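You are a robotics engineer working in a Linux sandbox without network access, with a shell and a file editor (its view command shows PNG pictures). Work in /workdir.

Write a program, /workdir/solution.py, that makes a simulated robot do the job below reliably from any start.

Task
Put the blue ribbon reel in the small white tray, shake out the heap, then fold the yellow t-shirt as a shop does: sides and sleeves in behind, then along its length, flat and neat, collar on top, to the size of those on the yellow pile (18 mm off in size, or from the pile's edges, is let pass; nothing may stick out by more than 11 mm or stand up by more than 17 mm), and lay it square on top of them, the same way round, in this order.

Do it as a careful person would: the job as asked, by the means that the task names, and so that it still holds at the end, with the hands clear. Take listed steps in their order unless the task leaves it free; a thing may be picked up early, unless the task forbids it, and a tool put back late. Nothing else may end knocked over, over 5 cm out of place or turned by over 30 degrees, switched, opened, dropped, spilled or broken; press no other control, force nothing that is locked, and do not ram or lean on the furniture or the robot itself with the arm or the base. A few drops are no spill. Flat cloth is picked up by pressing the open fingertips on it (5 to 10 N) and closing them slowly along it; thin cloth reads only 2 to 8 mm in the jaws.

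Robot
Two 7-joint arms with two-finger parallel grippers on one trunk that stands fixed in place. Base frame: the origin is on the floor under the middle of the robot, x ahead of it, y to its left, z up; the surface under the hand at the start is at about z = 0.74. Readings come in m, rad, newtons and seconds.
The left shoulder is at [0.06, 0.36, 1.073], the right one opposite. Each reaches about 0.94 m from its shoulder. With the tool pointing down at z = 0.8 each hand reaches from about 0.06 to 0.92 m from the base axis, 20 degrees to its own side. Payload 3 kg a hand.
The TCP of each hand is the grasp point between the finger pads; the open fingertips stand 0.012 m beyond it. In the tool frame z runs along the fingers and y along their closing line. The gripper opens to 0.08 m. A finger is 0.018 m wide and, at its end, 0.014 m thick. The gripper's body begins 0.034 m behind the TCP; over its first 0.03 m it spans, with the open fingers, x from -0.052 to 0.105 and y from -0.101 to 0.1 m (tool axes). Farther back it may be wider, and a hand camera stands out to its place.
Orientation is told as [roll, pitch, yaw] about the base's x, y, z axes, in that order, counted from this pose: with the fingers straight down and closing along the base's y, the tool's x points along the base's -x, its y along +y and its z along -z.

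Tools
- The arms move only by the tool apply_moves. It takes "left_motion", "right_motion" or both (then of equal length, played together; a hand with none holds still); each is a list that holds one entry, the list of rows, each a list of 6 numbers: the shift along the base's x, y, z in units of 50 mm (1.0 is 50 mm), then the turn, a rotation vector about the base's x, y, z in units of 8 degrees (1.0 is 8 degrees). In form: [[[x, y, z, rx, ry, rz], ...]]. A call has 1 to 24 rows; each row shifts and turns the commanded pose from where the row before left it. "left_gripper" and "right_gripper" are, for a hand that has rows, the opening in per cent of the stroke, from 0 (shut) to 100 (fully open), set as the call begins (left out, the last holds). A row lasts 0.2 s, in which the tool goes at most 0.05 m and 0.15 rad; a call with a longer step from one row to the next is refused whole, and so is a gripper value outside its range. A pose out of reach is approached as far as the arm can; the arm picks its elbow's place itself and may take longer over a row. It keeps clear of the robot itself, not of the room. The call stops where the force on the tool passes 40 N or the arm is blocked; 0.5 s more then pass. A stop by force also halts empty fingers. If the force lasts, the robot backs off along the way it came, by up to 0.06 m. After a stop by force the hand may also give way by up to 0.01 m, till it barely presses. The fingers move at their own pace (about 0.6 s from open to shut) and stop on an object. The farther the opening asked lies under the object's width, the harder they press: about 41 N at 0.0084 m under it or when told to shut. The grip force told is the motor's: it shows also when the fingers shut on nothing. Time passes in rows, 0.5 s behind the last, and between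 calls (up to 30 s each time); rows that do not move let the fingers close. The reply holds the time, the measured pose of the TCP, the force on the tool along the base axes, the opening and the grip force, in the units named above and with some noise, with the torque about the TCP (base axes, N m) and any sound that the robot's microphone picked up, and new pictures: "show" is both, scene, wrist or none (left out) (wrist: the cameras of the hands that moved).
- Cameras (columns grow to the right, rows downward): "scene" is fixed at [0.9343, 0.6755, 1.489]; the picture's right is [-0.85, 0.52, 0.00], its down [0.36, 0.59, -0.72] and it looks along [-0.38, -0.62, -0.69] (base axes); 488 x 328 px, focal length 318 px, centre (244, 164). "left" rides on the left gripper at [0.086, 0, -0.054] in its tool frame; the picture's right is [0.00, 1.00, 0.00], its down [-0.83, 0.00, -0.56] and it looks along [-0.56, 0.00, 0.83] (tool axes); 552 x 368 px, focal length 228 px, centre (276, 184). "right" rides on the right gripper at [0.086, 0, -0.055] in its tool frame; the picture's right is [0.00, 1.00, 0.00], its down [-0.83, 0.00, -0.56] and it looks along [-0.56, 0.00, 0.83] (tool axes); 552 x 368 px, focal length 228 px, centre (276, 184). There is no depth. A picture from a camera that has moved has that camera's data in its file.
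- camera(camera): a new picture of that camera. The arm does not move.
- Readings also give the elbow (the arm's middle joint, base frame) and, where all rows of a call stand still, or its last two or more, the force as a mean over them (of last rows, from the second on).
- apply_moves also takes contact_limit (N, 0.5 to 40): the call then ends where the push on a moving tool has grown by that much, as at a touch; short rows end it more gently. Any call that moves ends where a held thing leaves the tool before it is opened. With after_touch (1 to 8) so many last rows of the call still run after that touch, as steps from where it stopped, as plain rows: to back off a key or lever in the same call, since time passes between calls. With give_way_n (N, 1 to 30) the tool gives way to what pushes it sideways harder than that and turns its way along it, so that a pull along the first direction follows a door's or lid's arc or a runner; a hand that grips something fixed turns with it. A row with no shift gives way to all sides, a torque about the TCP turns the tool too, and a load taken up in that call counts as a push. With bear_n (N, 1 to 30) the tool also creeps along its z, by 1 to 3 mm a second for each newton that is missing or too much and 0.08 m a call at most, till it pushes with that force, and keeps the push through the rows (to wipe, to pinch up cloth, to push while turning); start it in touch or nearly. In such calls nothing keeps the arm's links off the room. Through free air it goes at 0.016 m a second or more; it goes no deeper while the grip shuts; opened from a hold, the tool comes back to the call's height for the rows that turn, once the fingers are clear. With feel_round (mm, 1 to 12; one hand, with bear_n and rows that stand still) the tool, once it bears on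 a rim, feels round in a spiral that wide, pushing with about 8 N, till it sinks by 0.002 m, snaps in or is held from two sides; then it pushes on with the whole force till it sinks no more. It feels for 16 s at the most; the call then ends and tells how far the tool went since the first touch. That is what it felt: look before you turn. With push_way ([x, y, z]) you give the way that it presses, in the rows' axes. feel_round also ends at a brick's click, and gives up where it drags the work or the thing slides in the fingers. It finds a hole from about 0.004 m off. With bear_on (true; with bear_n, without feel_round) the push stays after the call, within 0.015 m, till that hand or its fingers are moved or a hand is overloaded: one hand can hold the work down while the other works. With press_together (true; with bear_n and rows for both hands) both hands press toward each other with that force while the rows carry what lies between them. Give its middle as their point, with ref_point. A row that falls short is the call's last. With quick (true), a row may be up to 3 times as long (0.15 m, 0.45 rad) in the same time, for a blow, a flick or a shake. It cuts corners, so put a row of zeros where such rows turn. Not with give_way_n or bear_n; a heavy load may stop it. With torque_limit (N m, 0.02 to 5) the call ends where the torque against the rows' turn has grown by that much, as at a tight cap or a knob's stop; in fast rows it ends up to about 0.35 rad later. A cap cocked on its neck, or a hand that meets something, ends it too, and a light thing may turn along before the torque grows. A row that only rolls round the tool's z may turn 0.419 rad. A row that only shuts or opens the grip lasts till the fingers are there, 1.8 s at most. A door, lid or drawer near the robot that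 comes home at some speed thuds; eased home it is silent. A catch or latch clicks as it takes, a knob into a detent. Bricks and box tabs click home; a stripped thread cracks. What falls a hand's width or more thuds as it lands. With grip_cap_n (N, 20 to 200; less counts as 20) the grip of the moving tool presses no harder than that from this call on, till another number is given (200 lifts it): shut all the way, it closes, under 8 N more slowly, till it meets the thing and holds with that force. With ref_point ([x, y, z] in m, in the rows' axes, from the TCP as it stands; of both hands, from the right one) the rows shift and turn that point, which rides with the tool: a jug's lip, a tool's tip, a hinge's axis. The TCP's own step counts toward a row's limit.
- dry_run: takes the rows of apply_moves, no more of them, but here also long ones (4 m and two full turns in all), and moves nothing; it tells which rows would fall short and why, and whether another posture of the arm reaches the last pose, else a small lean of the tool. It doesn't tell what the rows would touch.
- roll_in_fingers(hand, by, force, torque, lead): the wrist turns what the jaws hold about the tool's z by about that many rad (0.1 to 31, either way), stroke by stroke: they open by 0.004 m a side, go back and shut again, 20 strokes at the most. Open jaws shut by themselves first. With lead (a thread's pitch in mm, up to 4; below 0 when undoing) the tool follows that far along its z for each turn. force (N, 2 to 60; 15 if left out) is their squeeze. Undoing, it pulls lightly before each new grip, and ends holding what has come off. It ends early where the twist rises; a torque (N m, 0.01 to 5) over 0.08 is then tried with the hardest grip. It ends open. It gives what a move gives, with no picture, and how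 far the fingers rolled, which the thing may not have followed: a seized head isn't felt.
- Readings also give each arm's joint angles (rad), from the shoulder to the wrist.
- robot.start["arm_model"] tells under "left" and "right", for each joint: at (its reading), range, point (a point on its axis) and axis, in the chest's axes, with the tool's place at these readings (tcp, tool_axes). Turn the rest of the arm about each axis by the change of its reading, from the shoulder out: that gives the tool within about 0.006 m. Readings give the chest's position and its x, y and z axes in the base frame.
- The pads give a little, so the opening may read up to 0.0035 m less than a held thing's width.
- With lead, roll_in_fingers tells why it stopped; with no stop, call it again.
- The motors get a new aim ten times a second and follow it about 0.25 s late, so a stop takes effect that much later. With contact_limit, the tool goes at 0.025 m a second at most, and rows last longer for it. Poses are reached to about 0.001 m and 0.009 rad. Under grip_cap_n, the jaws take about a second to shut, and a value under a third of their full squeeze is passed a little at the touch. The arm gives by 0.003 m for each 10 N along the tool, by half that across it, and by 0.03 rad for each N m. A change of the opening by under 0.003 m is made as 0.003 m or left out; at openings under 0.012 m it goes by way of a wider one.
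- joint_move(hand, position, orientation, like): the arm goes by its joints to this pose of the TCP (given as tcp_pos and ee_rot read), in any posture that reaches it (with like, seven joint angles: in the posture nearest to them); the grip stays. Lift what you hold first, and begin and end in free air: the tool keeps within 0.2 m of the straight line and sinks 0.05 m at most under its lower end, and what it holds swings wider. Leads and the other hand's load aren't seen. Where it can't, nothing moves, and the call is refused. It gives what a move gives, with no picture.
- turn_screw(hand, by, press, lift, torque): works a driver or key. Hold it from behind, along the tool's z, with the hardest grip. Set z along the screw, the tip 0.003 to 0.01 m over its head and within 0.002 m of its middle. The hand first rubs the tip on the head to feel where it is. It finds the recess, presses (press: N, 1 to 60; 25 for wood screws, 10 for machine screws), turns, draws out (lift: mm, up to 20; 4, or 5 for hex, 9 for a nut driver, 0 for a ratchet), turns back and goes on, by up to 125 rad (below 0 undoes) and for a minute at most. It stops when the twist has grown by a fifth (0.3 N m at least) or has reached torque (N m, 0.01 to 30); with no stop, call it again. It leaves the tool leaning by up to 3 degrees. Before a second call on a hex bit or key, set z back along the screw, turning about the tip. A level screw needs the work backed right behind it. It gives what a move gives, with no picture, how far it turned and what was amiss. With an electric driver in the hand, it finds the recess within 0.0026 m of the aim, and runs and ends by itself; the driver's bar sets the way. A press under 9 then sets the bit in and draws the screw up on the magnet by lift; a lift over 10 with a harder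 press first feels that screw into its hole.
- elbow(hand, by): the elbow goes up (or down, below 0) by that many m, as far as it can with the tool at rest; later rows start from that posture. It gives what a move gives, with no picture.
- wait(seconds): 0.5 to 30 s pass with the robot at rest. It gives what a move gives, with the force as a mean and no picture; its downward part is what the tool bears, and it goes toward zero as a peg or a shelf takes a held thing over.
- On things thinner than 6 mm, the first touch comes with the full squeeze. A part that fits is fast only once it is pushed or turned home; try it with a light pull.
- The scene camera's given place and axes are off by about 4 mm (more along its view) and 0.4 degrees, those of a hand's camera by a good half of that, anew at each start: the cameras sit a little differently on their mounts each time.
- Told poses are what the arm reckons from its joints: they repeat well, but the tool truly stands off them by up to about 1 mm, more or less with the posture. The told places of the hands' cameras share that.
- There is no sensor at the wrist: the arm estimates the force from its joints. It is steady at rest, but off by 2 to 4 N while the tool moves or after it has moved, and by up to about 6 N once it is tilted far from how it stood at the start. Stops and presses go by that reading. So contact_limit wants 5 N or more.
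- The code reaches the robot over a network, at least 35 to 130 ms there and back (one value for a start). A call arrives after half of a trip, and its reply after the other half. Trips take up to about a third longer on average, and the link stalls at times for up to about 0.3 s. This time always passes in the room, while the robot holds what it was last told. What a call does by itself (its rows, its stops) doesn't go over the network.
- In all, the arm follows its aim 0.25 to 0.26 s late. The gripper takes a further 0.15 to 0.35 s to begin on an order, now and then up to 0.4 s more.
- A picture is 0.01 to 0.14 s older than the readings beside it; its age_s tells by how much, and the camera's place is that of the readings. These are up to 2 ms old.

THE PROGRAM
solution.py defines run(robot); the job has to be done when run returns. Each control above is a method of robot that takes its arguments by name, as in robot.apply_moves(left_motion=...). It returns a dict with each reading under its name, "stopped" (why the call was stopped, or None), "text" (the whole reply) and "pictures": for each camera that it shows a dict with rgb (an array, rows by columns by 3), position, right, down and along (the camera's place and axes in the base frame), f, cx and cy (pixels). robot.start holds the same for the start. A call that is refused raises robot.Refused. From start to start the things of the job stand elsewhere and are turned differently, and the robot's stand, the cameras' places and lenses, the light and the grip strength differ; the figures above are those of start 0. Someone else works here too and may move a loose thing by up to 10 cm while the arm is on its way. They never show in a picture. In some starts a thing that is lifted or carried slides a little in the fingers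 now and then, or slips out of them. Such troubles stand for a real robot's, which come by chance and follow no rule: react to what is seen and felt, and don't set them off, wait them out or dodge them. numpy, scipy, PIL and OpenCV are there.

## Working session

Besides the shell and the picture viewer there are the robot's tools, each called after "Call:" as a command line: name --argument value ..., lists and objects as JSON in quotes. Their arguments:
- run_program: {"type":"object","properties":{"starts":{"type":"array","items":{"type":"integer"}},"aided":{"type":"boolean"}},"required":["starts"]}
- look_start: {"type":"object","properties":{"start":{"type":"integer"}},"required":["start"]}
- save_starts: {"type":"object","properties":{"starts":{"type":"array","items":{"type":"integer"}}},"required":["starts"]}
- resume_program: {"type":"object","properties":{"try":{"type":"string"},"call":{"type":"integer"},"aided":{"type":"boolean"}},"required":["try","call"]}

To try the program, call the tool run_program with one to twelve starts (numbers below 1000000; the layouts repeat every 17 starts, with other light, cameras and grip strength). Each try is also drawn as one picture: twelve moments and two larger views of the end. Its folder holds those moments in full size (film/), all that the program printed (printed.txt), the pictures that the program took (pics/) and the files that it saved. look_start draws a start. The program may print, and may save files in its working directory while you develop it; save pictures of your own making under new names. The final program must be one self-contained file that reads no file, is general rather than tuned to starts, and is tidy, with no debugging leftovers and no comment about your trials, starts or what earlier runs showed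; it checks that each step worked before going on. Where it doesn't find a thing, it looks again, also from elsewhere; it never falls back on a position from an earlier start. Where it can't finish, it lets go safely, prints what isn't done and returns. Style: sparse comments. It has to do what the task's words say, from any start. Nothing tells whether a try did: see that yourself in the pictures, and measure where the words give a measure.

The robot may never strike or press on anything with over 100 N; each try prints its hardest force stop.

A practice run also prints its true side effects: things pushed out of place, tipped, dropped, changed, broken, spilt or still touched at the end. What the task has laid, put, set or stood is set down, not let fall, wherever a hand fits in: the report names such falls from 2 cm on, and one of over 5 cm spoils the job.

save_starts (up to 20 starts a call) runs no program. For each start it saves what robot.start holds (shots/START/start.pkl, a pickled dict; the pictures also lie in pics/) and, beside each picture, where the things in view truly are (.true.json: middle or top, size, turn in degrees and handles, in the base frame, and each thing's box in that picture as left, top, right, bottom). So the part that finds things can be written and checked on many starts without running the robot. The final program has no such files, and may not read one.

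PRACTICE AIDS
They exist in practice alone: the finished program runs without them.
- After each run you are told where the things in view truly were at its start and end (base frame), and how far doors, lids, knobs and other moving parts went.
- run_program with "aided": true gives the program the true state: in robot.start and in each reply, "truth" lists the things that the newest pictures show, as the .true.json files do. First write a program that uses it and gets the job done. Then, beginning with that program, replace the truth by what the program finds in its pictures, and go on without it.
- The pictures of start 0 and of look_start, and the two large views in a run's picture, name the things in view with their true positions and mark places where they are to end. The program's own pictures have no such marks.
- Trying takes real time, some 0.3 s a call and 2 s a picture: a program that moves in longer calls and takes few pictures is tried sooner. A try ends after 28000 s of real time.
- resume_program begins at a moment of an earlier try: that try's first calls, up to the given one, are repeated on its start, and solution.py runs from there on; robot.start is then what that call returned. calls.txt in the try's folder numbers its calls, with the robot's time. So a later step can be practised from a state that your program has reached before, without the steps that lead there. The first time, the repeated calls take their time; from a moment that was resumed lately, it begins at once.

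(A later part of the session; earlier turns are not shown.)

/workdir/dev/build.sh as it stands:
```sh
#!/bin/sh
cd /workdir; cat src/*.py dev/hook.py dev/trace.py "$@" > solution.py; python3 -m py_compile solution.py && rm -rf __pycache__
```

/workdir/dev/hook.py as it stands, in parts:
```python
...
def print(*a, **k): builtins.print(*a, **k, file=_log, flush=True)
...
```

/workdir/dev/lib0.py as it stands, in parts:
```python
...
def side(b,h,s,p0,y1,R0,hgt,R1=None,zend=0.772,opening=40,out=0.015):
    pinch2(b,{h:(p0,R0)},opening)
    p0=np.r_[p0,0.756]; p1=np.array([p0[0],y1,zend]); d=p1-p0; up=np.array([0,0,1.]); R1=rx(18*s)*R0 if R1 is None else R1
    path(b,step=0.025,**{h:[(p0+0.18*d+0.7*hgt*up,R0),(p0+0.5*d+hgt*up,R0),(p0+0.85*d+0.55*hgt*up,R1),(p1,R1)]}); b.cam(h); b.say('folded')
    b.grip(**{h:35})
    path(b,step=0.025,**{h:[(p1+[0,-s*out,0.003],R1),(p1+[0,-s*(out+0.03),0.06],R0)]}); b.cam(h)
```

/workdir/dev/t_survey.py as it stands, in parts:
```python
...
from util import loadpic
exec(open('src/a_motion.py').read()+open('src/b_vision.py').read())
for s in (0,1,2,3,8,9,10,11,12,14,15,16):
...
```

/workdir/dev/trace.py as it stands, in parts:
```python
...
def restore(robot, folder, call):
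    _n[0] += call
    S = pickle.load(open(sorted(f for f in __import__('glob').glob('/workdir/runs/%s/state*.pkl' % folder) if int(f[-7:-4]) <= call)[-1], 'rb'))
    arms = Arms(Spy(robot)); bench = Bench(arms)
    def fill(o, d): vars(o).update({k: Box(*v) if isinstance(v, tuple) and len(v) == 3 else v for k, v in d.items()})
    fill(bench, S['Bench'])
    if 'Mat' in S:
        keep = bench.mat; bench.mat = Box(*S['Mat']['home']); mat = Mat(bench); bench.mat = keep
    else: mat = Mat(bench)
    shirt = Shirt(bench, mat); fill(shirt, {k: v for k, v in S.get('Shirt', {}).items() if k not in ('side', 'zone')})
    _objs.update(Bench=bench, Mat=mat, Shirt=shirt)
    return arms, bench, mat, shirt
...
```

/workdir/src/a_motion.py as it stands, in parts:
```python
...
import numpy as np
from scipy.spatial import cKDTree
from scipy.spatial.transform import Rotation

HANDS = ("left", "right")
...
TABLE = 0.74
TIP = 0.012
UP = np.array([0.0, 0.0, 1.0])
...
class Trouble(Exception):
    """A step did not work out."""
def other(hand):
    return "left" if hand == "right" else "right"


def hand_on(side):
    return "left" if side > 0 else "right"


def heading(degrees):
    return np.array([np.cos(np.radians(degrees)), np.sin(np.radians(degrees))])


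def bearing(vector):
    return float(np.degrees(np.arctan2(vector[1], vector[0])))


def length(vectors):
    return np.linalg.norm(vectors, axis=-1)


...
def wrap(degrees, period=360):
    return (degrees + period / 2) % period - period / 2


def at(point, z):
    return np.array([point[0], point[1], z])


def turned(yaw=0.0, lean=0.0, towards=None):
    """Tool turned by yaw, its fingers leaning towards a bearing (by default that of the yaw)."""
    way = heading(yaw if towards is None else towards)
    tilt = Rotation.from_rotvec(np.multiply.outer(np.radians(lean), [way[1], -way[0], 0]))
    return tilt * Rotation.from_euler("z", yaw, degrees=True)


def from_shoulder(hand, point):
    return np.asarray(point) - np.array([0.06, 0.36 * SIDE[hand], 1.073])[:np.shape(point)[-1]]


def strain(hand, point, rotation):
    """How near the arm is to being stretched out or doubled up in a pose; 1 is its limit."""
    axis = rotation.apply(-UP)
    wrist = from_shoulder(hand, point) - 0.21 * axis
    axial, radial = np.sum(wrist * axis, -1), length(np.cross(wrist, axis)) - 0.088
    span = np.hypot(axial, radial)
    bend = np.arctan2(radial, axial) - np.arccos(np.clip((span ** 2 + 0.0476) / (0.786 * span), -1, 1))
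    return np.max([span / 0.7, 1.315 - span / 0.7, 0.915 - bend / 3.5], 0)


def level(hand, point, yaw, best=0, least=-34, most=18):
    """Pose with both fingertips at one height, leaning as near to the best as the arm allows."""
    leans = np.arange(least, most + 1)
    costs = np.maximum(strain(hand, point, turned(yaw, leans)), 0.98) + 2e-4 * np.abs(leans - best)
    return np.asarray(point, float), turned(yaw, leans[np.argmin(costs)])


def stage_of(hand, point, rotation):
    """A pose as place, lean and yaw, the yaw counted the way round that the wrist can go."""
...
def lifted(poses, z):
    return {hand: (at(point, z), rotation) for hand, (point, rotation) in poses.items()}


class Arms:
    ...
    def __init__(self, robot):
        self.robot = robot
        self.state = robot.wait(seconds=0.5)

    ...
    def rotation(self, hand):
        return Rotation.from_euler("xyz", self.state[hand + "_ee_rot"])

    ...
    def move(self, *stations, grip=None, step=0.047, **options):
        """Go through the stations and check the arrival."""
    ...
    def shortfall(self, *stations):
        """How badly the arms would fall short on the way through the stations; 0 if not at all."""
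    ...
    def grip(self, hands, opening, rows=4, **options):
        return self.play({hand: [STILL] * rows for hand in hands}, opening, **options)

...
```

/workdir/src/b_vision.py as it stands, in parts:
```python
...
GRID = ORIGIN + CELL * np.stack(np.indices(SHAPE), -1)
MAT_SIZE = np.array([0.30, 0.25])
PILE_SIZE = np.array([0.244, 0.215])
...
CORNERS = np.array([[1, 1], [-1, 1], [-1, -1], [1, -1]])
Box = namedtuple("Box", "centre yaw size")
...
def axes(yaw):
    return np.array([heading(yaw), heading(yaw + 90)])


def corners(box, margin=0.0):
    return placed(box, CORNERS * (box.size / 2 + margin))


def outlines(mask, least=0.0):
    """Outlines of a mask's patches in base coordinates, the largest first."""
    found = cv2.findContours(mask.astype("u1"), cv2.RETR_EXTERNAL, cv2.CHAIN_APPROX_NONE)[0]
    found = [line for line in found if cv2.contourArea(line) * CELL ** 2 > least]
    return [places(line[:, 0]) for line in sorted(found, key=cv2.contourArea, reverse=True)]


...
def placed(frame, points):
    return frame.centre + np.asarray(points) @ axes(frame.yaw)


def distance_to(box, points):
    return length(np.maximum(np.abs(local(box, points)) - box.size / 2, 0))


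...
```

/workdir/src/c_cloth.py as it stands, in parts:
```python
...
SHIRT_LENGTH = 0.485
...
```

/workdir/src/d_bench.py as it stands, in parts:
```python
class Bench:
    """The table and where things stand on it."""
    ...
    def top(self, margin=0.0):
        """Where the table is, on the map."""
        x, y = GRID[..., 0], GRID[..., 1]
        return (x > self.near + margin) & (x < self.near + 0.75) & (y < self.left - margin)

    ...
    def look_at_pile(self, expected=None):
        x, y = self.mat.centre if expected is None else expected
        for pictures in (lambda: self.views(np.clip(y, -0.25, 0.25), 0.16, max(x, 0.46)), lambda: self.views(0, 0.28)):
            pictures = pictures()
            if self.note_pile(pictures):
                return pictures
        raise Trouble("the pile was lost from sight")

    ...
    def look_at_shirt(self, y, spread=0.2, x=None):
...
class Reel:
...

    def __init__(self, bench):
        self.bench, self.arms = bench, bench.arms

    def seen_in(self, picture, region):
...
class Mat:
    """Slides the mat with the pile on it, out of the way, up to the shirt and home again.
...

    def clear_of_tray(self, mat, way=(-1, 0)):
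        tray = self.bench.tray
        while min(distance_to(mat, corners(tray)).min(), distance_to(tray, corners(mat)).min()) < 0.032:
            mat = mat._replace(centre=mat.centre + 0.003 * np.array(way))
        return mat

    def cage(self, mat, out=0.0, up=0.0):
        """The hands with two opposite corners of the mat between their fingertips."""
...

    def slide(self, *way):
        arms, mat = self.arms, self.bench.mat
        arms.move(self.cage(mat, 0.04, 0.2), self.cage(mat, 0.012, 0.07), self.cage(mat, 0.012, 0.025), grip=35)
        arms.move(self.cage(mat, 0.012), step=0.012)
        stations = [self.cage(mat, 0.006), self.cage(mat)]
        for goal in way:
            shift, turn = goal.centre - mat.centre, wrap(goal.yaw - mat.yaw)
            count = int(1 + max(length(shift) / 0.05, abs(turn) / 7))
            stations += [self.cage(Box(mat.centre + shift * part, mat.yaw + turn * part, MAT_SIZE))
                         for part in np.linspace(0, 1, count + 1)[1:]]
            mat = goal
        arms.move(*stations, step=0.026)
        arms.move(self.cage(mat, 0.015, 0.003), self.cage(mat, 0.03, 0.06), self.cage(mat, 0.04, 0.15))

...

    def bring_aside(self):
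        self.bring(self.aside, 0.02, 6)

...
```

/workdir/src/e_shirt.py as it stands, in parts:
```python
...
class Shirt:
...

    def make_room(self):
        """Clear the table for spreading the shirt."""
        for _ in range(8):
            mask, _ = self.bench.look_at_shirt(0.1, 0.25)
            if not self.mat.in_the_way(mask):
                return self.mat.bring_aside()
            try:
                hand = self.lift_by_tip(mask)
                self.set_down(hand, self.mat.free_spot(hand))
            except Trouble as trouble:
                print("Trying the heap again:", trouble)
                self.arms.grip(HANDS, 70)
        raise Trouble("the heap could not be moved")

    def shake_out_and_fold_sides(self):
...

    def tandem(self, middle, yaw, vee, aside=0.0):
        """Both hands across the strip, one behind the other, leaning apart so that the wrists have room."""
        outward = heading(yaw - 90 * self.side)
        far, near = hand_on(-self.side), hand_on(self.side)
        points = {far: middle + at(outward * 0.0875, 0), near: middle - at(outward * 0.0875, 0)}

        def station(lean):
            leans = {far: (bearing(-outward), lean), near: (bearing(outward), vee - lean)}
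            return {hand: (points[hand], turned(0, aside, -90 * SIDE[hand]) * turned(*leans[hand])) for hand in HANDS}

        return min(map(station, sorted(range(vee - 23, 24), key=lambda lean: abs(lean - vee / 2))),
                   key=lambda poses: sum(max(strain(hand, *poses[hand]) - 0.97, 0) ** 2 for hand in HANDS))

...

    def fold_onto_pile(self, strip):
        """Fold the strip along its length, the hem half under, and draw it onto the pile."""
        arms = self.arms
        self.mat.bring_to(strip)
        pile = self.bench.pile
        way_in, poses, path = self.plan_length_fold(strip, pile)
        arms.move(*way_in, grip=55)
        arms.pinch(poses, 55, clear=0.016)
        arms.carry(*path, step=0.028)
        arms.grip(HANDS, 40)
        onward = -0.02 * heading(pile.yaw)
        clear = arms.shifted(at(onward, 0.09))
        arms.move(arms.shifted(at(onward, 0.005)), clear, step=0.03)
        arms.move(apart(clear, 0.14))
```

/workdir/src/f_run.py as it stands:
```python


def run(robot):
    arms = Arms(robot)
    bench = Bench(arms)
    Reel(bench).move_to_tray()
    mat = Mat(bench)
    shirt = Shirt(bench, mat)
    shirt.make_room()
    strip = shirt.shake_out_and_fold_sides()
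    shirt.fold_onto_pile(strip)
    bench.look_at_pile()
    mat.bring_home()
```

```bash
cd /workdir && python3 - <<'E'
def sub(p,a,b):
    s=open(p).read(); assert s.count(a)==1,(p,a,s.count(a)); open(p,'w').write(s.replace(a,b))
def between(p,a,b,new):
    s=open(p).read(); i=s.index(a); j=s.index(b,i) if b else len(s); open(p,'w').write(s[:i]+new+s[j:])
between('src/a_motion.py','def strain(','def level(','''def posture(hand, point, rotation):
    """Distance from shoulder to wrist, the angle between forearm and tool, and where the wrist is."""
    axis = rotation.apply(-UP)
    flange = from_shoulder(hand, point) - 0.21 * axis
    axial = np.sum(flange * axis, -1)
    across = flange - axial[..., None] * axis
    radial = length(across) - 0.088
    span = np.hypot(axial, radial)
    bend = np.arctan2(radial, axial) - np.arccos(np.clip((span ** 2 + 0.0476) / (0.786 * span), -1, 1))
    return span, bend, point - 0.21 * axis - 0.088 * across / length(across)[..., None]


def strain(hand, point, rotation):
    """How near the arm is to being stretched out or doubled up in a pose; 1 is its limit."""
    span, bend, _ = posture(hand, point, rotation)
    return np.max([span / 0.7, 1.315 - span / 0.7, 0.915 - bend / 3.5], 0)


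def tandem(tips, yaws, sideways, before=None):
    """Poses with the two hands' fingertips close together, leaning so that both arms have room and are at ease."""
    leans, tilts = np.array(list(product(range(-26, 27, 2), range(-sideways, sideways + 1, 3)))).T
    poses, margins, balls, costs = [], [], [], []
    for hand in HANDS:
        rotations = turned(0, tilts, yaws[hand] + 90) * turned(yaws[hand], leans)
        up, jaw = rotations.apply(UP), rotations.apply([0, 0.062, 0])
        points = tips[hand] + TIP * up
        span, bend, wrist = posture(hand, points, rotations)
        poses.append((points, rotations))
        margins.append(np.min([(span - 0.245) / 0.03, (0.715 - span) / 0.015, (bend - 0.26) / 0.2], 0))
        balls.append([wrist, points + 0.21 * up, points + 0.14 * up, points + 0.065 * up + jaw, points + 0.065 * up - jaw])
        change = 0 if before is None else np.degrees((rotations * before[hand][1].inv()).magnitude())
        costs.append(1e-5 * (leans ** 2 + 2 * tilts ** 2 + 2 * change ** 2))
    apart = np.min([cdist(first, second) for first, second in product(*balls)], 0)
    margin = np.minimum(np.minimum.outer(*margins), (apart - 0.155) / 0.012)
    best = np.unravel_index(np.argmax(np.minimum(margin, 1.6) - np.add.outer(*costs)), margin.shape)
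    return {hand: (points[index], rotations[index]) for hand, (points, rotations), index in zip(HANDS, poses, best)}


''')
sub('src/a_motion.py','from scipy.spatial import cKDTree\n','from scipy.spatial import cKDTree\nfrom scipy.spatial.distance import cdist\n')
between('src/e_shirt.py','    def tandem(self','    def fold_onto_pile','''    def across(self, far, middle, yaw, sideways, before=None):
        """Both hands on a line across the strip, one behind the other."""
        outward = yaw - 90 * self.side
        ways = {far: outward, other(far): outward + 180}
        tips = {hand: middle + at(heading(way), 0) * 0.09 for hand, way in ways.items()}
        return tandem(tips, {hand: way + 180 for hand, way in ways.items()}, sideways, before)

    def length_fold(self, strip, pile, far, back):
        """From the strip's middle back over the collar half, then forwards until the fold lies on the pile's."""
        end = placed(pile, [0.012 - PILE_SIZE[0] / 2, 0])
        run, turn = length(end - strip.centre), wrap(pile.yaw - strip.yaw)
        stations = [self.across(far, at(strip.centre, TABLE), strip.yaw, 0)]
        for way, height, sideways in ((-0.005, 0.038, 9), (-back / 2, 0.108, 18), (-back, 0.158, 24),
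                                      (-0.3 * back, 0.163, 24), (0.09, 0.148, 18), (0.18, 0.116, 18), (0.3, 0.11, 15),
                                      (run - 0.06, 0.1, 15), (run, 0.08, 12)):
            part = np.clip((way - 0.05) / 0.2, 0, 1)
            point = (1 - part) * placed(strip, [-way, 0]) + part * (end + heading(pile.yaw) * (run - way))
            stations.append(self.across(far, at(point, TABLE + height), strip.yaw + turn * part, sideways, stations[-1]))
        return stations

    def plan_length_fold(self, strip, pile):
        """The way in, the pinch and the fold."""
        best = hand_on(self.side if abs(strip.centre[1]) > 0.21 else -self.side)
        plans = []
        for back, far in product((0.1, 0.07), (best, other(best))):
            poses, *path = self.length_fold(strip, pile, far, back)
            way_in = [apart(lifted(poses, 1.03), 0.16), apart(lifted(poses, 0.9), 0.13), lifted(poses, 0.87)]
            plans.append((self.arms.shortfall(*way_in, poses, *path), way_in, poses, path))
            if not plans[-1][0]:
                break
        return min(plans, key=lambda plan: plan[0])[1:]

''')
between('src/d_bench.py','    def __init__(self, bench):\n        self.bench, self.arms = bench, bench.arms\n        self.home','    def clear_of_tray','''    def __init__(self, bench, side):
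        self.bench, self.arms, self.side = bench, bench.arms, side
        self.home = bench.mat
        x = max(0.49, bench.near + 0.14)
        run = SHIRT_LENGTH / 2 + self.GAP + MAT_SIZE[0] / 2
        tray = corners(bench.tray)[:, 1].max()
        if side > 0:
            least = self.clear_of_tray(Box(np.array([x, -0.4]), 90, MAT_SIZE), [0, 1]).centre[1] + run + 0.005
            most, self.zone = bench.left - 0.255, min(0.15, bench.left - 0.3)
        else:
            least, most = tray + 0.26, bench.left - 0.09 - run
            self.zone = min(max(-0.15, tray + 0.29), bench.left - 0.565)
        # The arms fold the length most easily at two distances from the robot's middle.
        self.unease, y = min((abs(np.clip(y, least, most) - y), np.clip(y, least, most)) for y in (0.15 * side, 0.29 * side))
        self.folding_place = np.array([x, y])
        self.aside = self.clear_of_tray(Box(np.array([x, self.zone - 0.48 * side]), 90 * side, MAT_SIZE))
        midway = bearing(heading(self.home.yaw) + heading(self.aside.yaw))
        self.corner = max(CORNERS, key=lambda corner: (corner @ axes(midway))[1])

''')
between('src/d_bench.py','    def slide(self','    def bring_aside','''    def way_to(self, goal):
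        """The mat's poses on its way to a goal; it turns where it is farther from the tray."""
        mat, tray = self.bench.mat, self.bench.tray
        near, far = sorted((mat, goal), key=lambda box: distance_to(tray, box.centre))
        share = 0.4 if abs(wrap(mat.yaw - goal.yaw)) > 20 else 1
        via = near._replace(centre=near.centre + [0, share * (far.centre - near.centre)[1]])
        way = [mat]
        for first, last in ((mat, via), (via, goal)):
            shift, turn = last.centre - first.centre, wrap(last.yaw - first.yaw)
            count = int(np.ceil(max(length(shift) / 0.05, abs(turn) / 7)))
            way += [Box(first.centre + shift * part, first.yaw + turn * part, MAT_SIZE)
                    for part in np.linspace(0, 1, count + 1)[1:]]
        return way

    def slide(self, way):
        arms, first, last = self.arms, way[0], way[-1]
        arms.move(self.cage(first, 0.04, 0.2), self.cage(first, 0.012, 0.07), self.cage(first, 0.012, 0.025), grip=35)
        arms.move(*[self.cage(first, 0.012, up) for up in (0.013, 0.006, 0.002, 0.001)])
        arms.move(self.cage(first, 0.006), *map(self.cage, way), step=0.026)
        arms.move(self.cage(last, 0.015, 0.003), self.cage(last, 0.03, 0.06), self.cage(last, 0.04, 0.15))

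    def stands_at(self, goal, shift, turn):
        return length(self.bench.mat.centre - goal.centre) < shift and abs(wrap(self.bench.mat.yaw - goal.yaw)) < turn

    def bring(self, goal, shift=0.012, turn=3):
        """Slide the mat until it is seen to stand at the goal."""
        for _ in range(4):
            if self.stands_at(goal, shift, turn):
                return
            try:
                self.slide(self.way_to(goal))
            except Trouble as trouble:
                print("Trying the mat again:", trouble)
            self.bench.look_at_pile(goal.centre)
        if not self.stands_at(goal, 2 * shift, 2 * turn):
            raise Trouble("the mat did not get to its place")

    def room(self, points):
        """How far points lie from where the mat and the hands will pass on their way aside."""
        way = self.way_to(self.aside)
        hands = [placed(mat, self.corner * side * (MAT_SIZE / 2 + 0.01)) for mat in way for side in (1, -1)]
        return np.min([distance_to(mat, points) for mat in way] + [length(points - hand) - 0.05 for hand in hands], 0)

    def in_the_way(self, mask):
        return self.room(outlines(mask)[0]).min() < 0.02

    def free_spot(self, hand):
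        """Where a heap can wait while the mat is moved, and how much room it has there."""
        bench = self.bench
        spots = GRID[::10, ::10][bench.top(0.15)[::10, ::10]]
        spots = spots[(length(from_shoulder(hand, spots)) < 0.72) & (spots[:, 0] > 0.42)]
        room = np.minimum(np.minimum(self.room(spots), distance_to(bench.tray, spots)), 0.25)
        best = np.argmax(room - 0.05 * length(spots - [0.6, self.zone]))
        return spots[best], room[best]

    def bother(self, heap):
        """How much trouble it is to work on this side."""
        if not self.in_the_way(heap):
            return self.unease
        return self.unease + 0.03 + max(0.17 - self.free_spot(hand_on(self.side))[1], 0)

''')
sub('src/e_shirt.py','self.mat.free_spot(hand))','self.mat.free_spot(hand)[0])')
sub('src/e_shirt.py','''    def make_room(self):
        """Clear the table for spreading the shirt."""
        for _ in range(8):
            mask, _ = self.bench.look_at_shirt(0.1, 0.25)
            if not''','''    def make_room(self, mask):
        """Clear the table for spreading the shirt."""
        for _ in range(8):
            if not''')
sub('src/e_shirt.py','''                self.arms.grip(HANDS, 70)
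        raise Trouble("the heap could not be moved")''','''                self.arms.grip(HANDS, 70)
            mask, _ = self.bench.look_at_shirt(0, 0.25)
        raise Trouble("the heap could not be moved")''')
sub('src/f_run.py','''    mat = Mat(bench)
    shirt = Shirt(bench, mat)
    shirt.make_room()
''','''    heap, _ = bench.look_at_shirt(0.1, 0.25)
    mat = min(Mat(bench, 1), Mat(bench, -1), key=lambda mat: mat.bother(heap))
    shirt = Shirt(bench, mat)
    shirt.make_room(heap)
''')
sub('dev/trace.py',"mat = Mat(bench); bench.mat = keep","mat = Mat(bench, S['Mat']['side']); bench.mat = keep")
sub('dev/trace.py',"else: mat = Mat(bench)","else: mat = Mat(bench, 1)")
E
cat > dev/plans.py <<'E'
exec(open('/workdir/dev/off.py').read())
class A: pass
NL={0:(.30,.53),1:(.35,.48),2:(.245,.58),3:(.245,.28),4:(.3,.53),5:(.3,.53),6:(.32,.64),7:(.35,.48),8:(.245,.58),9:(.25,.53),10:(.35,.43),11:(.35,.48),12:(.40,.48),13:(.3,.58),14:(.30,.53),15:(.35,.28),16:(.35,.48)}
for s in range(17):
    T={}
    for g in glob.glob(f'/workdir/shots/{s}/pics/*.true.json'):
        j=json.load(open(g))
        for t in (j if isinstance(j,list) else j.get('things',j.get('truth',[]))): T.setdefault(t['name'],t)
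    t=T['small white tray']; m=T['grey pile mat']
    b=Bench(A()); b.near,b.left=NL[s]; b.tray=Box(np.array(t['top'][:2]),t['yaw'],np.array([.12,.12])); b.mat=Box(np.array(m['centre'][:2]),m['yaw']+90,MAT_SIZE); b.pile=b.mat._replace(size=PILE_SIZE)
    heap=length(GRID-T['yellow t-shirt']['centre'][:2])<0.115
    Ms=[Mat(b,1),Mat(b,-1)]; M=min(Ms,key=lambda M:M.bother(heap))
    print(s,'tray',b.tray.centre,'mat',b.mat.centre,round(b.mat.yaw),'heap',T['yellow t-shirt']['centre'][:2],'| side',M.side,[round(x.bother(heap),3) for x in Ms],'fold',M.folding_place.round(3),'zone %.2f'%M.zone,'aside',M.aside.centre.round(3),'room %.2f'%M.room(outlines(heap)[0]).min(),M.free_spot(hand_on(M.side)) if M.in_the_way(heap) else '')
S=Shirt(b,M); t=time.time(); S.side=1
strip=Box(np.array([.49,.275]),90,np.array([.485,.21])); pile=Box(placed(strip,[-.4175,0]),90,PILE_SIZE)
for st in S.length_fold(strip,pile,'left',.1): print([(st[h][0].round(3).tolist(),np.degrees(stage_of(h,*st[h])[3:]).round().tolist(),round(float(strain(h,*st[h])),2)) for h in HANDS])
print(time.time()-t)
E
python3 dev/plans.py
```

```text
0 tray [ 0.671 -0.472] mat [0.525 0.065] -3 heap [0.749, 0.419] | side 1 [np.float64(0.015), np.float64(0.052)] fold [0.49  0.275] zone 0.15 aside [ 0.427 -0.33 ] room 0.07 
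1 tray [ 0.73  -0.496] mat [0.582 0.033] 14 heap [0.808, 0.372] | side 1 [np.float64(0.0), np.float64(0.03)] fold [0.49 0.15] zone 0.15 aside [ 0.49 -0.33] room 0.03 
2 tray [ 0.651 -0.435] mat [0.48  0.142] 2 heap [0.602, 0.465] | side 1 [np.float64(0.0), np.float64(0.084)] fold [0.49 0.29] zone 0.15 aside [ 0.412 -0.33 ] room 0.02 
3 tray [ 0.639 -0.71 ] mat [ 0.468 -0.206] 18 heap [0.707, 0.171] | side -1 [np.float64(0.125), np.float64(0.03)] fold [ 0.49 -0.29] zone -0.28 aside [0.49  0.195] room 0.00 (array([ 0.42, -0.96]), np.float64(0.25))
4 tray [ 0.685 -0.465] mat [0.526 0.087] 12 heap [0.758, 0.426] | side 1 [np.float64(0.015), np.float64(0.053)] fold [0.49  0.275] zone 0.15 aside [ 0.448 -0.33 ] room 0.04 
5 tray [ 0.685 -0.526] mat [0.556 0.129] -7 heap [0.742, 0.422] | side -1 [np.float64(0.1), np.float64(0.03)] fold [ 0.49 -0.15] zone -0.15 aside [0.49 0.33] room -0.03 (array([ 0.5 , -0.26]), np.float64(0.25))
6 tray [ 0.715 -0.345] mat [0.537 0.222] 0 heap [0.745, 0.526] | side 1 [np.float64(0.067), np.float64(0.16)] fold [0.49 0.15] zone 0.15 aside [ 0.49 -0.33] room 0.01 (array([0.52, 0.48]), np.float64(0.133))
7 tray [ 0.758 -0.529] mat [0.583 0.083] -10 heap [0.722, 0.375] | side -1 [np.float64(0.099), np.float64(0.03)] fold [ 0.49 -0.15] zone -0.15 aside [0.49 0.33] room -0.01 (array([ 0.52, -0.3 ]), np.float64(0.24572001079500239))
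8 tray [ 0.64  -0.453] mat [0.469 0.182] -9 heap [0.701, 0.466] | side -1 [np.float64(0.076), np.float64(0.06)] fold [ 0.49 -0.12] zone -0.09 aside [0.49 0.39] room -0.05 (array([ 0.42, -0.2 ]), np.float64(0.24081712596157245))
9 tray [ 0.628 -0.473] mat [0.463 0.105] -4 heap [0.504, -0.203] | side -1 [np.float64(0.082), np.float64(0.016)] fold [ 0.49  -0.134] zone -0.10 aside [0.49  0.376] room 0.03 
10 tray [ 0.715 -0.567] mat [0.621 0.025] -23 heap [0.794, 0.329] | side 1 [np.float64(0.0), np.float64(0.03)] fold [0.49 0.15] zone 0.13 aside [ 0.49 -0.35] room 0.05 
11 tray [ 0.741 -0.538] mat [0.611 0.093] -10 heap [0.794, 0.368] | side -1 [np.float64(0.108), np.float64(0.03)] fold [ 0.49 -0.15] zone -0.15 aside [0.49 0.33] room 0.00 (array([ 0.52, -0.28]), np.float64(0.25))
12 tray [ 0.768 -0.56 ] mat [0.61  0.097] 19 heap [0.654, -0.253] | side -1 [np.float64(0.136), np.float64(0.0)] fold [ 0.54 -0.15] zone -0.15 aside [0.54 0.33] room 0.11 
13 tray [ 0.681 -0.468] mat [0.55  0.201] -8 heap [0.746, 0.473] | side -1 [np.float64(0.107), np.float64(0.045)] fold [ 0.49  -0.135] zone -0.10 aside [0.49  0.375] room -0.03 (array([ 0.5, -0.2]), np.float64(0.24988594860538949))
14 tray [ 0.676 -0.526] mat [0.546 0.091] -15 heap [0.734, 0.428] | side 1 [np.float64(0.0), np.float64(0.03)] fold [0.49 0.15] zone 0.15 aside [ 0.454 -0.33 ] room 0.08 
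15 tray [ 0.725 -0.792] mat [ 0.581 -0.152] -1 heap [0.806, 0.17] | side -1 [np.float64(0.125), np.float64(0.03)] fold [ 0.49 -0.29] zone -0.28 aside [0.49  0.195] room 0.00 (array([ 0.52, -0.54]), np.float64(0.25))
16 tray [ 0.728 -0.524] mat [ 0.599 -0.003] 26 heap [0.8, 0.366] | side 1 [np.float64(0.0), np.float64(0.03)] fold [0.49 0.15] zone 0.15 aside [ 0.49 -0.33] room 0.05 
[([0.582, 0.275, 0.752], [0.0, 10.0, -180.0], 0.7), ([0.398, 0.275, 0.752], [-0.0, -12.0, 0.0], 0.89)]
[([0.582, 0.28, 0.79], [0.0, 10.0, -180.0], 0.69), ([0.398, 0.28, 0.79], [-0.0, -12.0, 0.0], 0.89)]
[([0.582, 0.325, 0.86], [0.0, 10.0, -180.0], 0.68), ([0.398, 0.325, 0.86], [-0.0, -12.0, 0.0], 0.94)]
[([0.582, 0.375, 0.91], [0.0, 10.0, -180.0], 0.68), ([0.398, 0.374, 0.91], [6.0, -12.0, -1.0], 0.98)]
[([0.582, 0.305, 0.915], [0.0, 10.0, -180.0], 0.68), ([0.398, 0.304, 0.915], [6.0, -10.0, -1.0], 0.89)]
[([0.582, 0.185, 0.9], [0.0, 10.0, -180.0], 0.72), ([0.398, 0.184, 0.9], [3.0, -10.0, -0.0], 0.75)]
[([0.582, 0.095, 0.868], [0.0, 10.0, -180.0], 0.76), ([0.398, 0.095, 0.868], [-0.0, -8.0, 0.0], 0.71)]
[([0.582, -0.025, 0.862], [0.0, 10.0, -180.0], 0.84), ([0.399, -0.025, 0.862], [-0.0, -6.0, 0.0], 0.78)]
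[([0.582, -0.191, 0.852], [-6.0, 12.0, -181.0], 0.98), ([0.4, -0.192, 0.852], [-3.0, 0.0, 0.0], 0.89)]
[([0.58, -0.25, 0.832], [-12.0, 2.0, -180.0], 0.98), ([0.402, -0.255, 0.832], [12.0, 8.0, 1.0], 0.9)]
0.1858983039855957
```

```bash
cd /workdir && wc -l src/*.py dev/*.py && cat src/a_motion.py
```

```text
   275 src/a_motion.py
   206 src/b_vision.py
   122 src/c_cloth.py
   313 src/d_bench.py
   314 src/e_shirt.py
    14 src/f_run.py
    36 dev/e12.py
     9 dev/e14.py
    34 dev/e16.py
    21 dev/e17.py
    35 dev/e18.py
    37 dev/e19.py
    30 dev/e20.py
    28 dev/e21.py
    29 dev/e22.py
    23 dev/e23.py
     9 dev/e24.py
    24 dev/e25.py
    20 dev/e26.py
    18 dev/e27.py
    22 dev/e29.py
    28 dev/e32.py
    34 dev/hook.py
    51 dev/kin.py
    96 dev/lib0.py
    13 dev/mont.py
    22 dev/off.py
    17 dev/plans.py
    36 dev/stereo.py
    13 dev/t_survey.py
    28 dev/tmap.py
     7 dev/top.py
    58 dev/trace.py
    26 dev/util.py
    93 dev/x1.py
    78 dev/x2.py
    48 dev/x3.py
  2267 total
"""Put the reel in the tray, shake out the yellow t-shirt, fold it and lay it on the pile."""
import re
from collections import namedtuple
from itertools import product

import cv2
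import numpy as np
from scipy.spatial import cKDTree
from scipy.spatial.distance import cdist
from scipy.spatial.transform import Rotation

HANDS = ("left", "right")
SIDE = {"left": 1, "right": -1}
TABLE = 0.74
TIP = 0.012
UP = np.array([0.0, 0.0, 1.0])
STILL = np.zeros(6)
ROW_UNITS = np.array([0.05] * 3 + [np.radians(8)] * 3)


class Trouble(Exception):
    """A step did not work out."""


def other(hand):
    return "left" if hand == "right" else "right"


def hand_on(side):
    return "left" if side > 0 else "right"


def heading(degrees):
    return np.array([np.cos(np.radians(degrees)), np.sin(np.radians(degrees))])


def bearing(vector):
    return float(np.degrees(np.arctan2(vector[1], vector[0])))


def length(vectors):
    return np.linalg.norm(vectors, axis=-1)


def unit(vector):
    return np.asarray(vector, float) / max(length(vector), 1e-9)


def wrap(degrees, period=360):
    return (degrees + period / 2) % period - period / 2


def at(point, z):
    return np.array([point[0], point[1], z])


def turned(yaw=0.0, lean=0.0, towards=None):
    """Tool turned by yaw, its fingers leaning towards a bearing (by default that of the yaw)."""
    way = heading(yaw if towards is None else towards)
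    tilt = Rotation.from_rotvec(np.multiply.outer(np.radians(lean), [way[1], -way[0], 0]))
    return tilt * Rotation.from_euler("z", yaw, degrees=True)


def from_shoulder(hand, point):
    return np.asarray(point) - np.array([0.06, 0.36 * SIDE[hand], 1.073])[:np.shape(point)[-1]]


def posture(hand, point, rotation):
    """Distance from shoulder to wrist, the angle between forearm and tool, and where the wrist is."""
    axis = rotation.apply(-UP)
    flange = from_shoulder(hand, point) - 0.21 * axis
    axial = np.sum(flange * axis, -1)
    across = flange - axial[..., None] * axis
    radial = length(across) - 0.088
    span = np.hypot(axial, radial)
    bend = np.arctan2(radial, axial) - np.arccos(np.clip((span ** 2 + 0.0476) / (0.786 * span), -1, 1))
    return span, bend, point - 0.21 * axis - 0.088 * across / length(across)[..., None]


def strain(hand, point, rotation):
    """How near the arm is to being stretched out or doubled up in a pose; 1 is its limit."""
    span, bend, _ = posture(hand, point, rotation)
    return np.max([span / 0.7, 1.315 - span / 0.7, 0.915 - bend / 3.5], 0)


def tandem(tips, yaws, sideways, before=None):
    """Poses with the two hands' fingertips close together, leaning so that both arms have room and are at ease."""
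    leans, tilts = np.array(list(product(range(-26, 27, 2), range(-sideways, sideways + 1, 3)))).T
    poses, margins, balls, costs = [], [], [], []
    for hand in HANDS:
        rotations = turned(0, tilts, yaws[hand] + 90) * turned(yaws[hand], leans)
        up, jaw = rotations.apply(UP), rotations.apply([0, 0.062, 0])
        points = tips[hand] + TIP * up
        span, bend, wrist = posture(hand, points, rotations)
        poses.append((points, rotations))
        margins.append(np.min([(span - 0.245) / 0.03, (0.715 - span) / 0.015, (bend - 0.26) / 0.2], 0))
        balls.append([wrist, points + 0.21 * up, points + 0.14 * up, points + 0.065 * up + jaw, points + 0.065 * up - jaw])
        change = 0 if before is None else np.degrees((rotations * before[hand][1].inv()).magnitude())
        costs.append(1e-5 * (leans ** 2 + 2 * tilts ** 2 + 2 * change ** 2))
    apart = np.min([cdist(first, second) for first, second in product(*balls)], 0)
    margin = np.minimum(np.minimum.outer(*margins), (apart - 0.155) / 0.012)
    best = np.unravel_index(np.argmax(np.minimum(margin, 1.6) - np.add.outer(*costs)), margin.shape)
    return {hand: (points[index], rotations[index]) for hand, (points, rotations), index in zip(HANDS, poses, best)}


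def level(hand, point, yaw, best=0, least=-34, most=18):
    """Pose with both fingertips at one height, leaning as near to the best as the arm allows."""
    leans = np.arange(least, most + 1)
    costs = np.maximum(strain(hand, point, turned(yaw, leans)), 0.98) + 2e-4 * np.abs(leans - best)
    return np.asarray(point, float), turned(yaw, leans[np.argmin(costs)])


def stage_of(hand, point, rotation):
    """A pose as place, lean and yaw, the yaw counted the way round that the wrist can go."""
    axis = rotation.apply(UP)
    lean = unit(np.cross(UP, axis)) * np.arccos(np.clip(axis[2], -1, 1))
    yaw = np.degrees((Rotation.from_rotvec(-lean) * rotation).as_rotvec()[2])
    middle = -40 * SIDE[hand]
    return np.r_[point, lean[:2], np.radians(middle + wrap(yaw - middle))]


def rotation_of(stages):
    return Rotation.from_rotvec(stages[..., 3:] * [1, 1, 0]) * Rotation.from_rotvec(stages[..., 3:] * [0, 0, 1])


def eased(hand, stage):
    """The stage, leaned to or from the shoulder as far as the arm needs."""
    out = unit(from_shoulder(hand, stage[:2]))
    extra = np.radians(np.arange(-35, 55, 0.5))
    choices = stage + np.outer(extra, [0, 0, 0, out[1], -out[0], 0])
    costs = np.maximum(strain(hand, stage[:3], rotation_of(choices)), 0.985) + 1e-3 * np.abs(extra)
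    return choices[np.argmin(costs)]


def rows_between(stages):
    turns = rotation_of(stages)
    return np.hstack([np.diff(stages[:, :3], axis=0), (turns[1:] * turns[:-1].inv()).as_rotvec()])


def lifted(poses, z):
    return {hand: (at(point, z), rotation) for hand, (point, rotation) in poses.items()}


class Arms:
    """Moves, grips and pictures. A station is {hand: (point, rotation or None)} in base coordinates."""

    def __init__(self, robot):
        self.robot = robot
        self.state = robot.wait(seconds=0.5)

    def position(self, hand):
        return np.array(self.state[hand + "_tcp_pos"])

    def rotation(self, hand):
        return Rotation.from_euler("xyz", self.state[hand + "_ee_rot"])

    def gap(self, hand):
        return self.state[hand + "_finger_gap"]

    def holding(self, hands):
        return all(0.0008 < self.gap(hand) < 0.02 for hand in hands)

    def picture(self, camera):
        return self.robot.camera(camera=camera)["pictures"][camera]

    def play(self, rows, grip=None, **options):
        """Run rows (m, rad) for one or both hands; returns why they were stopped, if they were."""
        for first in range(0, max(map(len, rows.values())), 24):
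            call = dict(options)
            for hand, steps in rows.items():
                call[hand + "_motion"] = [(np.array(steps[first:first + 24]) / ROW_UNITS).tolist()]
                if grip is not None:
                    call[hand + "_gripper"] = float(grip)
            try:
                self.state = self.robot.apply_moves(**call)
            except self.robot.Refused as refusal:
                raise Trouble(f"a move was refused: {refusal}") from refusal
            if self.state["stopped"]:
                return self.state["stopped"]
        return None

    def track(self, stations, step):
        """Stages for each hand from where it is through the stations, one for each row."""
        now = {hand: stage_of(hand, self.position(hand), self.rotation(hand)) for hand in stations[0]}
        track = {hand: [stage] for hand, stage in now.items()}
        for station in stations:
            legs = {}
            for hand, (point, rotation) in station.items():
                goal = np.r_[point, now[hand][3:]] if rotation is None else stage_of(hand, point, rotation)
                between = np.linspace(now[hand], goal, 13)[1:]
                legs[hand] = np.array([track[hand][-1]] + [eased(hand, stage) for stage in between])
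                now[hand] = goal
            rows = np.array([rows_between(leg) for leg in legs.values()])
            effort = np.maximum(length(rows[..., :3]) / step, length(rows[..., 3:]) / 0.135).max(0)
            spent = np.r_[0, np.cumsum(effort + 1e-6)]
            marks = np.linspace(0, spent[-1], int(np.ceil(spent[-1])) + 1)[1:]
            for hand, leg in legs.items():
                track[hand] += list(np.column_stack([np.interp(marks, spent, values) for values in leg.T]))
        return {hand: np.array(stages) for hand, stages in track.items()}

    def move(self, *stations, grip=None, step=0.047, **options):
        """Go through the stations and check the arrival."""
        track = self.track(stations, step)
        stopped = self.play({hand: rows_between(stages) for hand, stages in track.items()}, grip, **options)
        if stopped:
            raise Trouble(f"a move was stopped: {stopped}")
        for hand, stages in track.items():
            twist = (rotation_of(stages[-1]) * self.rotation(hand).inv()).magnitude()
            if length(stages[-1, :3] - self.position(hand)) > 0.015 or twist > 0.25:
                raise Trouble(f"the {hand} hand did not arrive")

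    def shortfall(self, *stations):
        """How badly the arms would fall short on the way through the stations; 0 if not at all."""
        call = {}
        for hand in stations[0]:
            stages = [stage_of(hand, *station[hand]) for station in stations]
            lead_in = np.linspace(stage_of(hand, self.position(hand), self.rotation(hand)), stages[0], 5)
            stages = np.array([eased(hand, stage) for stage in [*lead_in, *stages[1:]]])
            call[hand + "_motion"] = [(rows_between(stages) / ROW_UNITS).tolist()]
        faults = re.findall(r"short: row ([\d, ]+).*?short by ([\d.]+) m", self.robot.dry_run(**call)["text"])
        return sum((1 + rows.count(",")) * (0.005 + float(metres)) for rows, metres in faults)

    def carry(self, *stations, step=0.047):
        self.move(*stations, step=step)
        if not self.holding(stations[0]):
            raise Trouble("the shirt slipped out of a hand")

    def shifted(self, shift, hands=HANDS):
        return {hand: (self.position(hand) + shift, None) for hand in hands}

    def grip(self, hands, opening, rows=4, **options):
        return self.play({hand: [STILL] * rows for hand in hands}, opening, **options)

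    def rise(self, hands, z, grip=None):
        low = {hand: (at(self.position(hand), z), None) for hand in hands if self.position(hand)[2] < z - 0.01}
        if low:
            self.move(low, grip=grip)

    def right_elbows(self):
        """Bring elbows that have wandered sideways back over their arms."""
        for hand in HANDS:
            across = heading(bearing(from_shoulder(hand, self.position(hand))) + 90)
            if abs(from_shoulder(hand, self.state[hand + "_elbow"])[:2] @ across) > 0.06:
                self.state = self.robot.elbow(hand=hand, by=0.3)

    def reset(self, hand):
        """Take the arm by its joints to a plain posture in front of its shoulder."""
        try:
            self.state = self.robot.joint_move(hand=hand, position=[0.5, 0.36 * SIDE[hand], 1.07],
                                               orientation=[0, 0, 0], like=[0, -0.3, 0, 2.4, 0, 1.0, 0])
        except self.robot.Refused as refusal:
            print(f"The {hand} arm keeps its posture: {refusal}")

    def pinch(self, poses, opening, clear=0.011, force=7):
        """Press the open fingertips on the cloth and close them along it."""
        def above(height):
            return {hand: (point + rotation.apply(UP) * height / rotation.apply(UP)[2], rotation)
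                    for hand, (point, rotation) in poses.items()}

        self.move(above(0.11), above(clear + 0.025), above(clear + 0.01), above(clear), grip=opening)
        for _ in range(4):
            self.grip(poses, None, bear_n=force)
            if all(self.state[hand + "_ft_force"][2] > 4 or self.position(hand)[2] < point[2] + 0.004
                   for hand, (point, _) in poses.items()):
                break
        self.grip(poses, 0, bear_n=force)
        if not self.holding(poses):
            raise Trouble("a pinch came up empty")

    def shake(self, hands, times=2):
        swing = np.array([0.05, 0, 0.075, 0, 0, 0])
        rows = [-swing, STILL, swing, STILL] * times + [STILL] * 2
        self.play({hand: rows for hand in hands}, quick=True)
        if not self.holding(hands):
            raise Trouble("the shirt slipped out of a hand")
```

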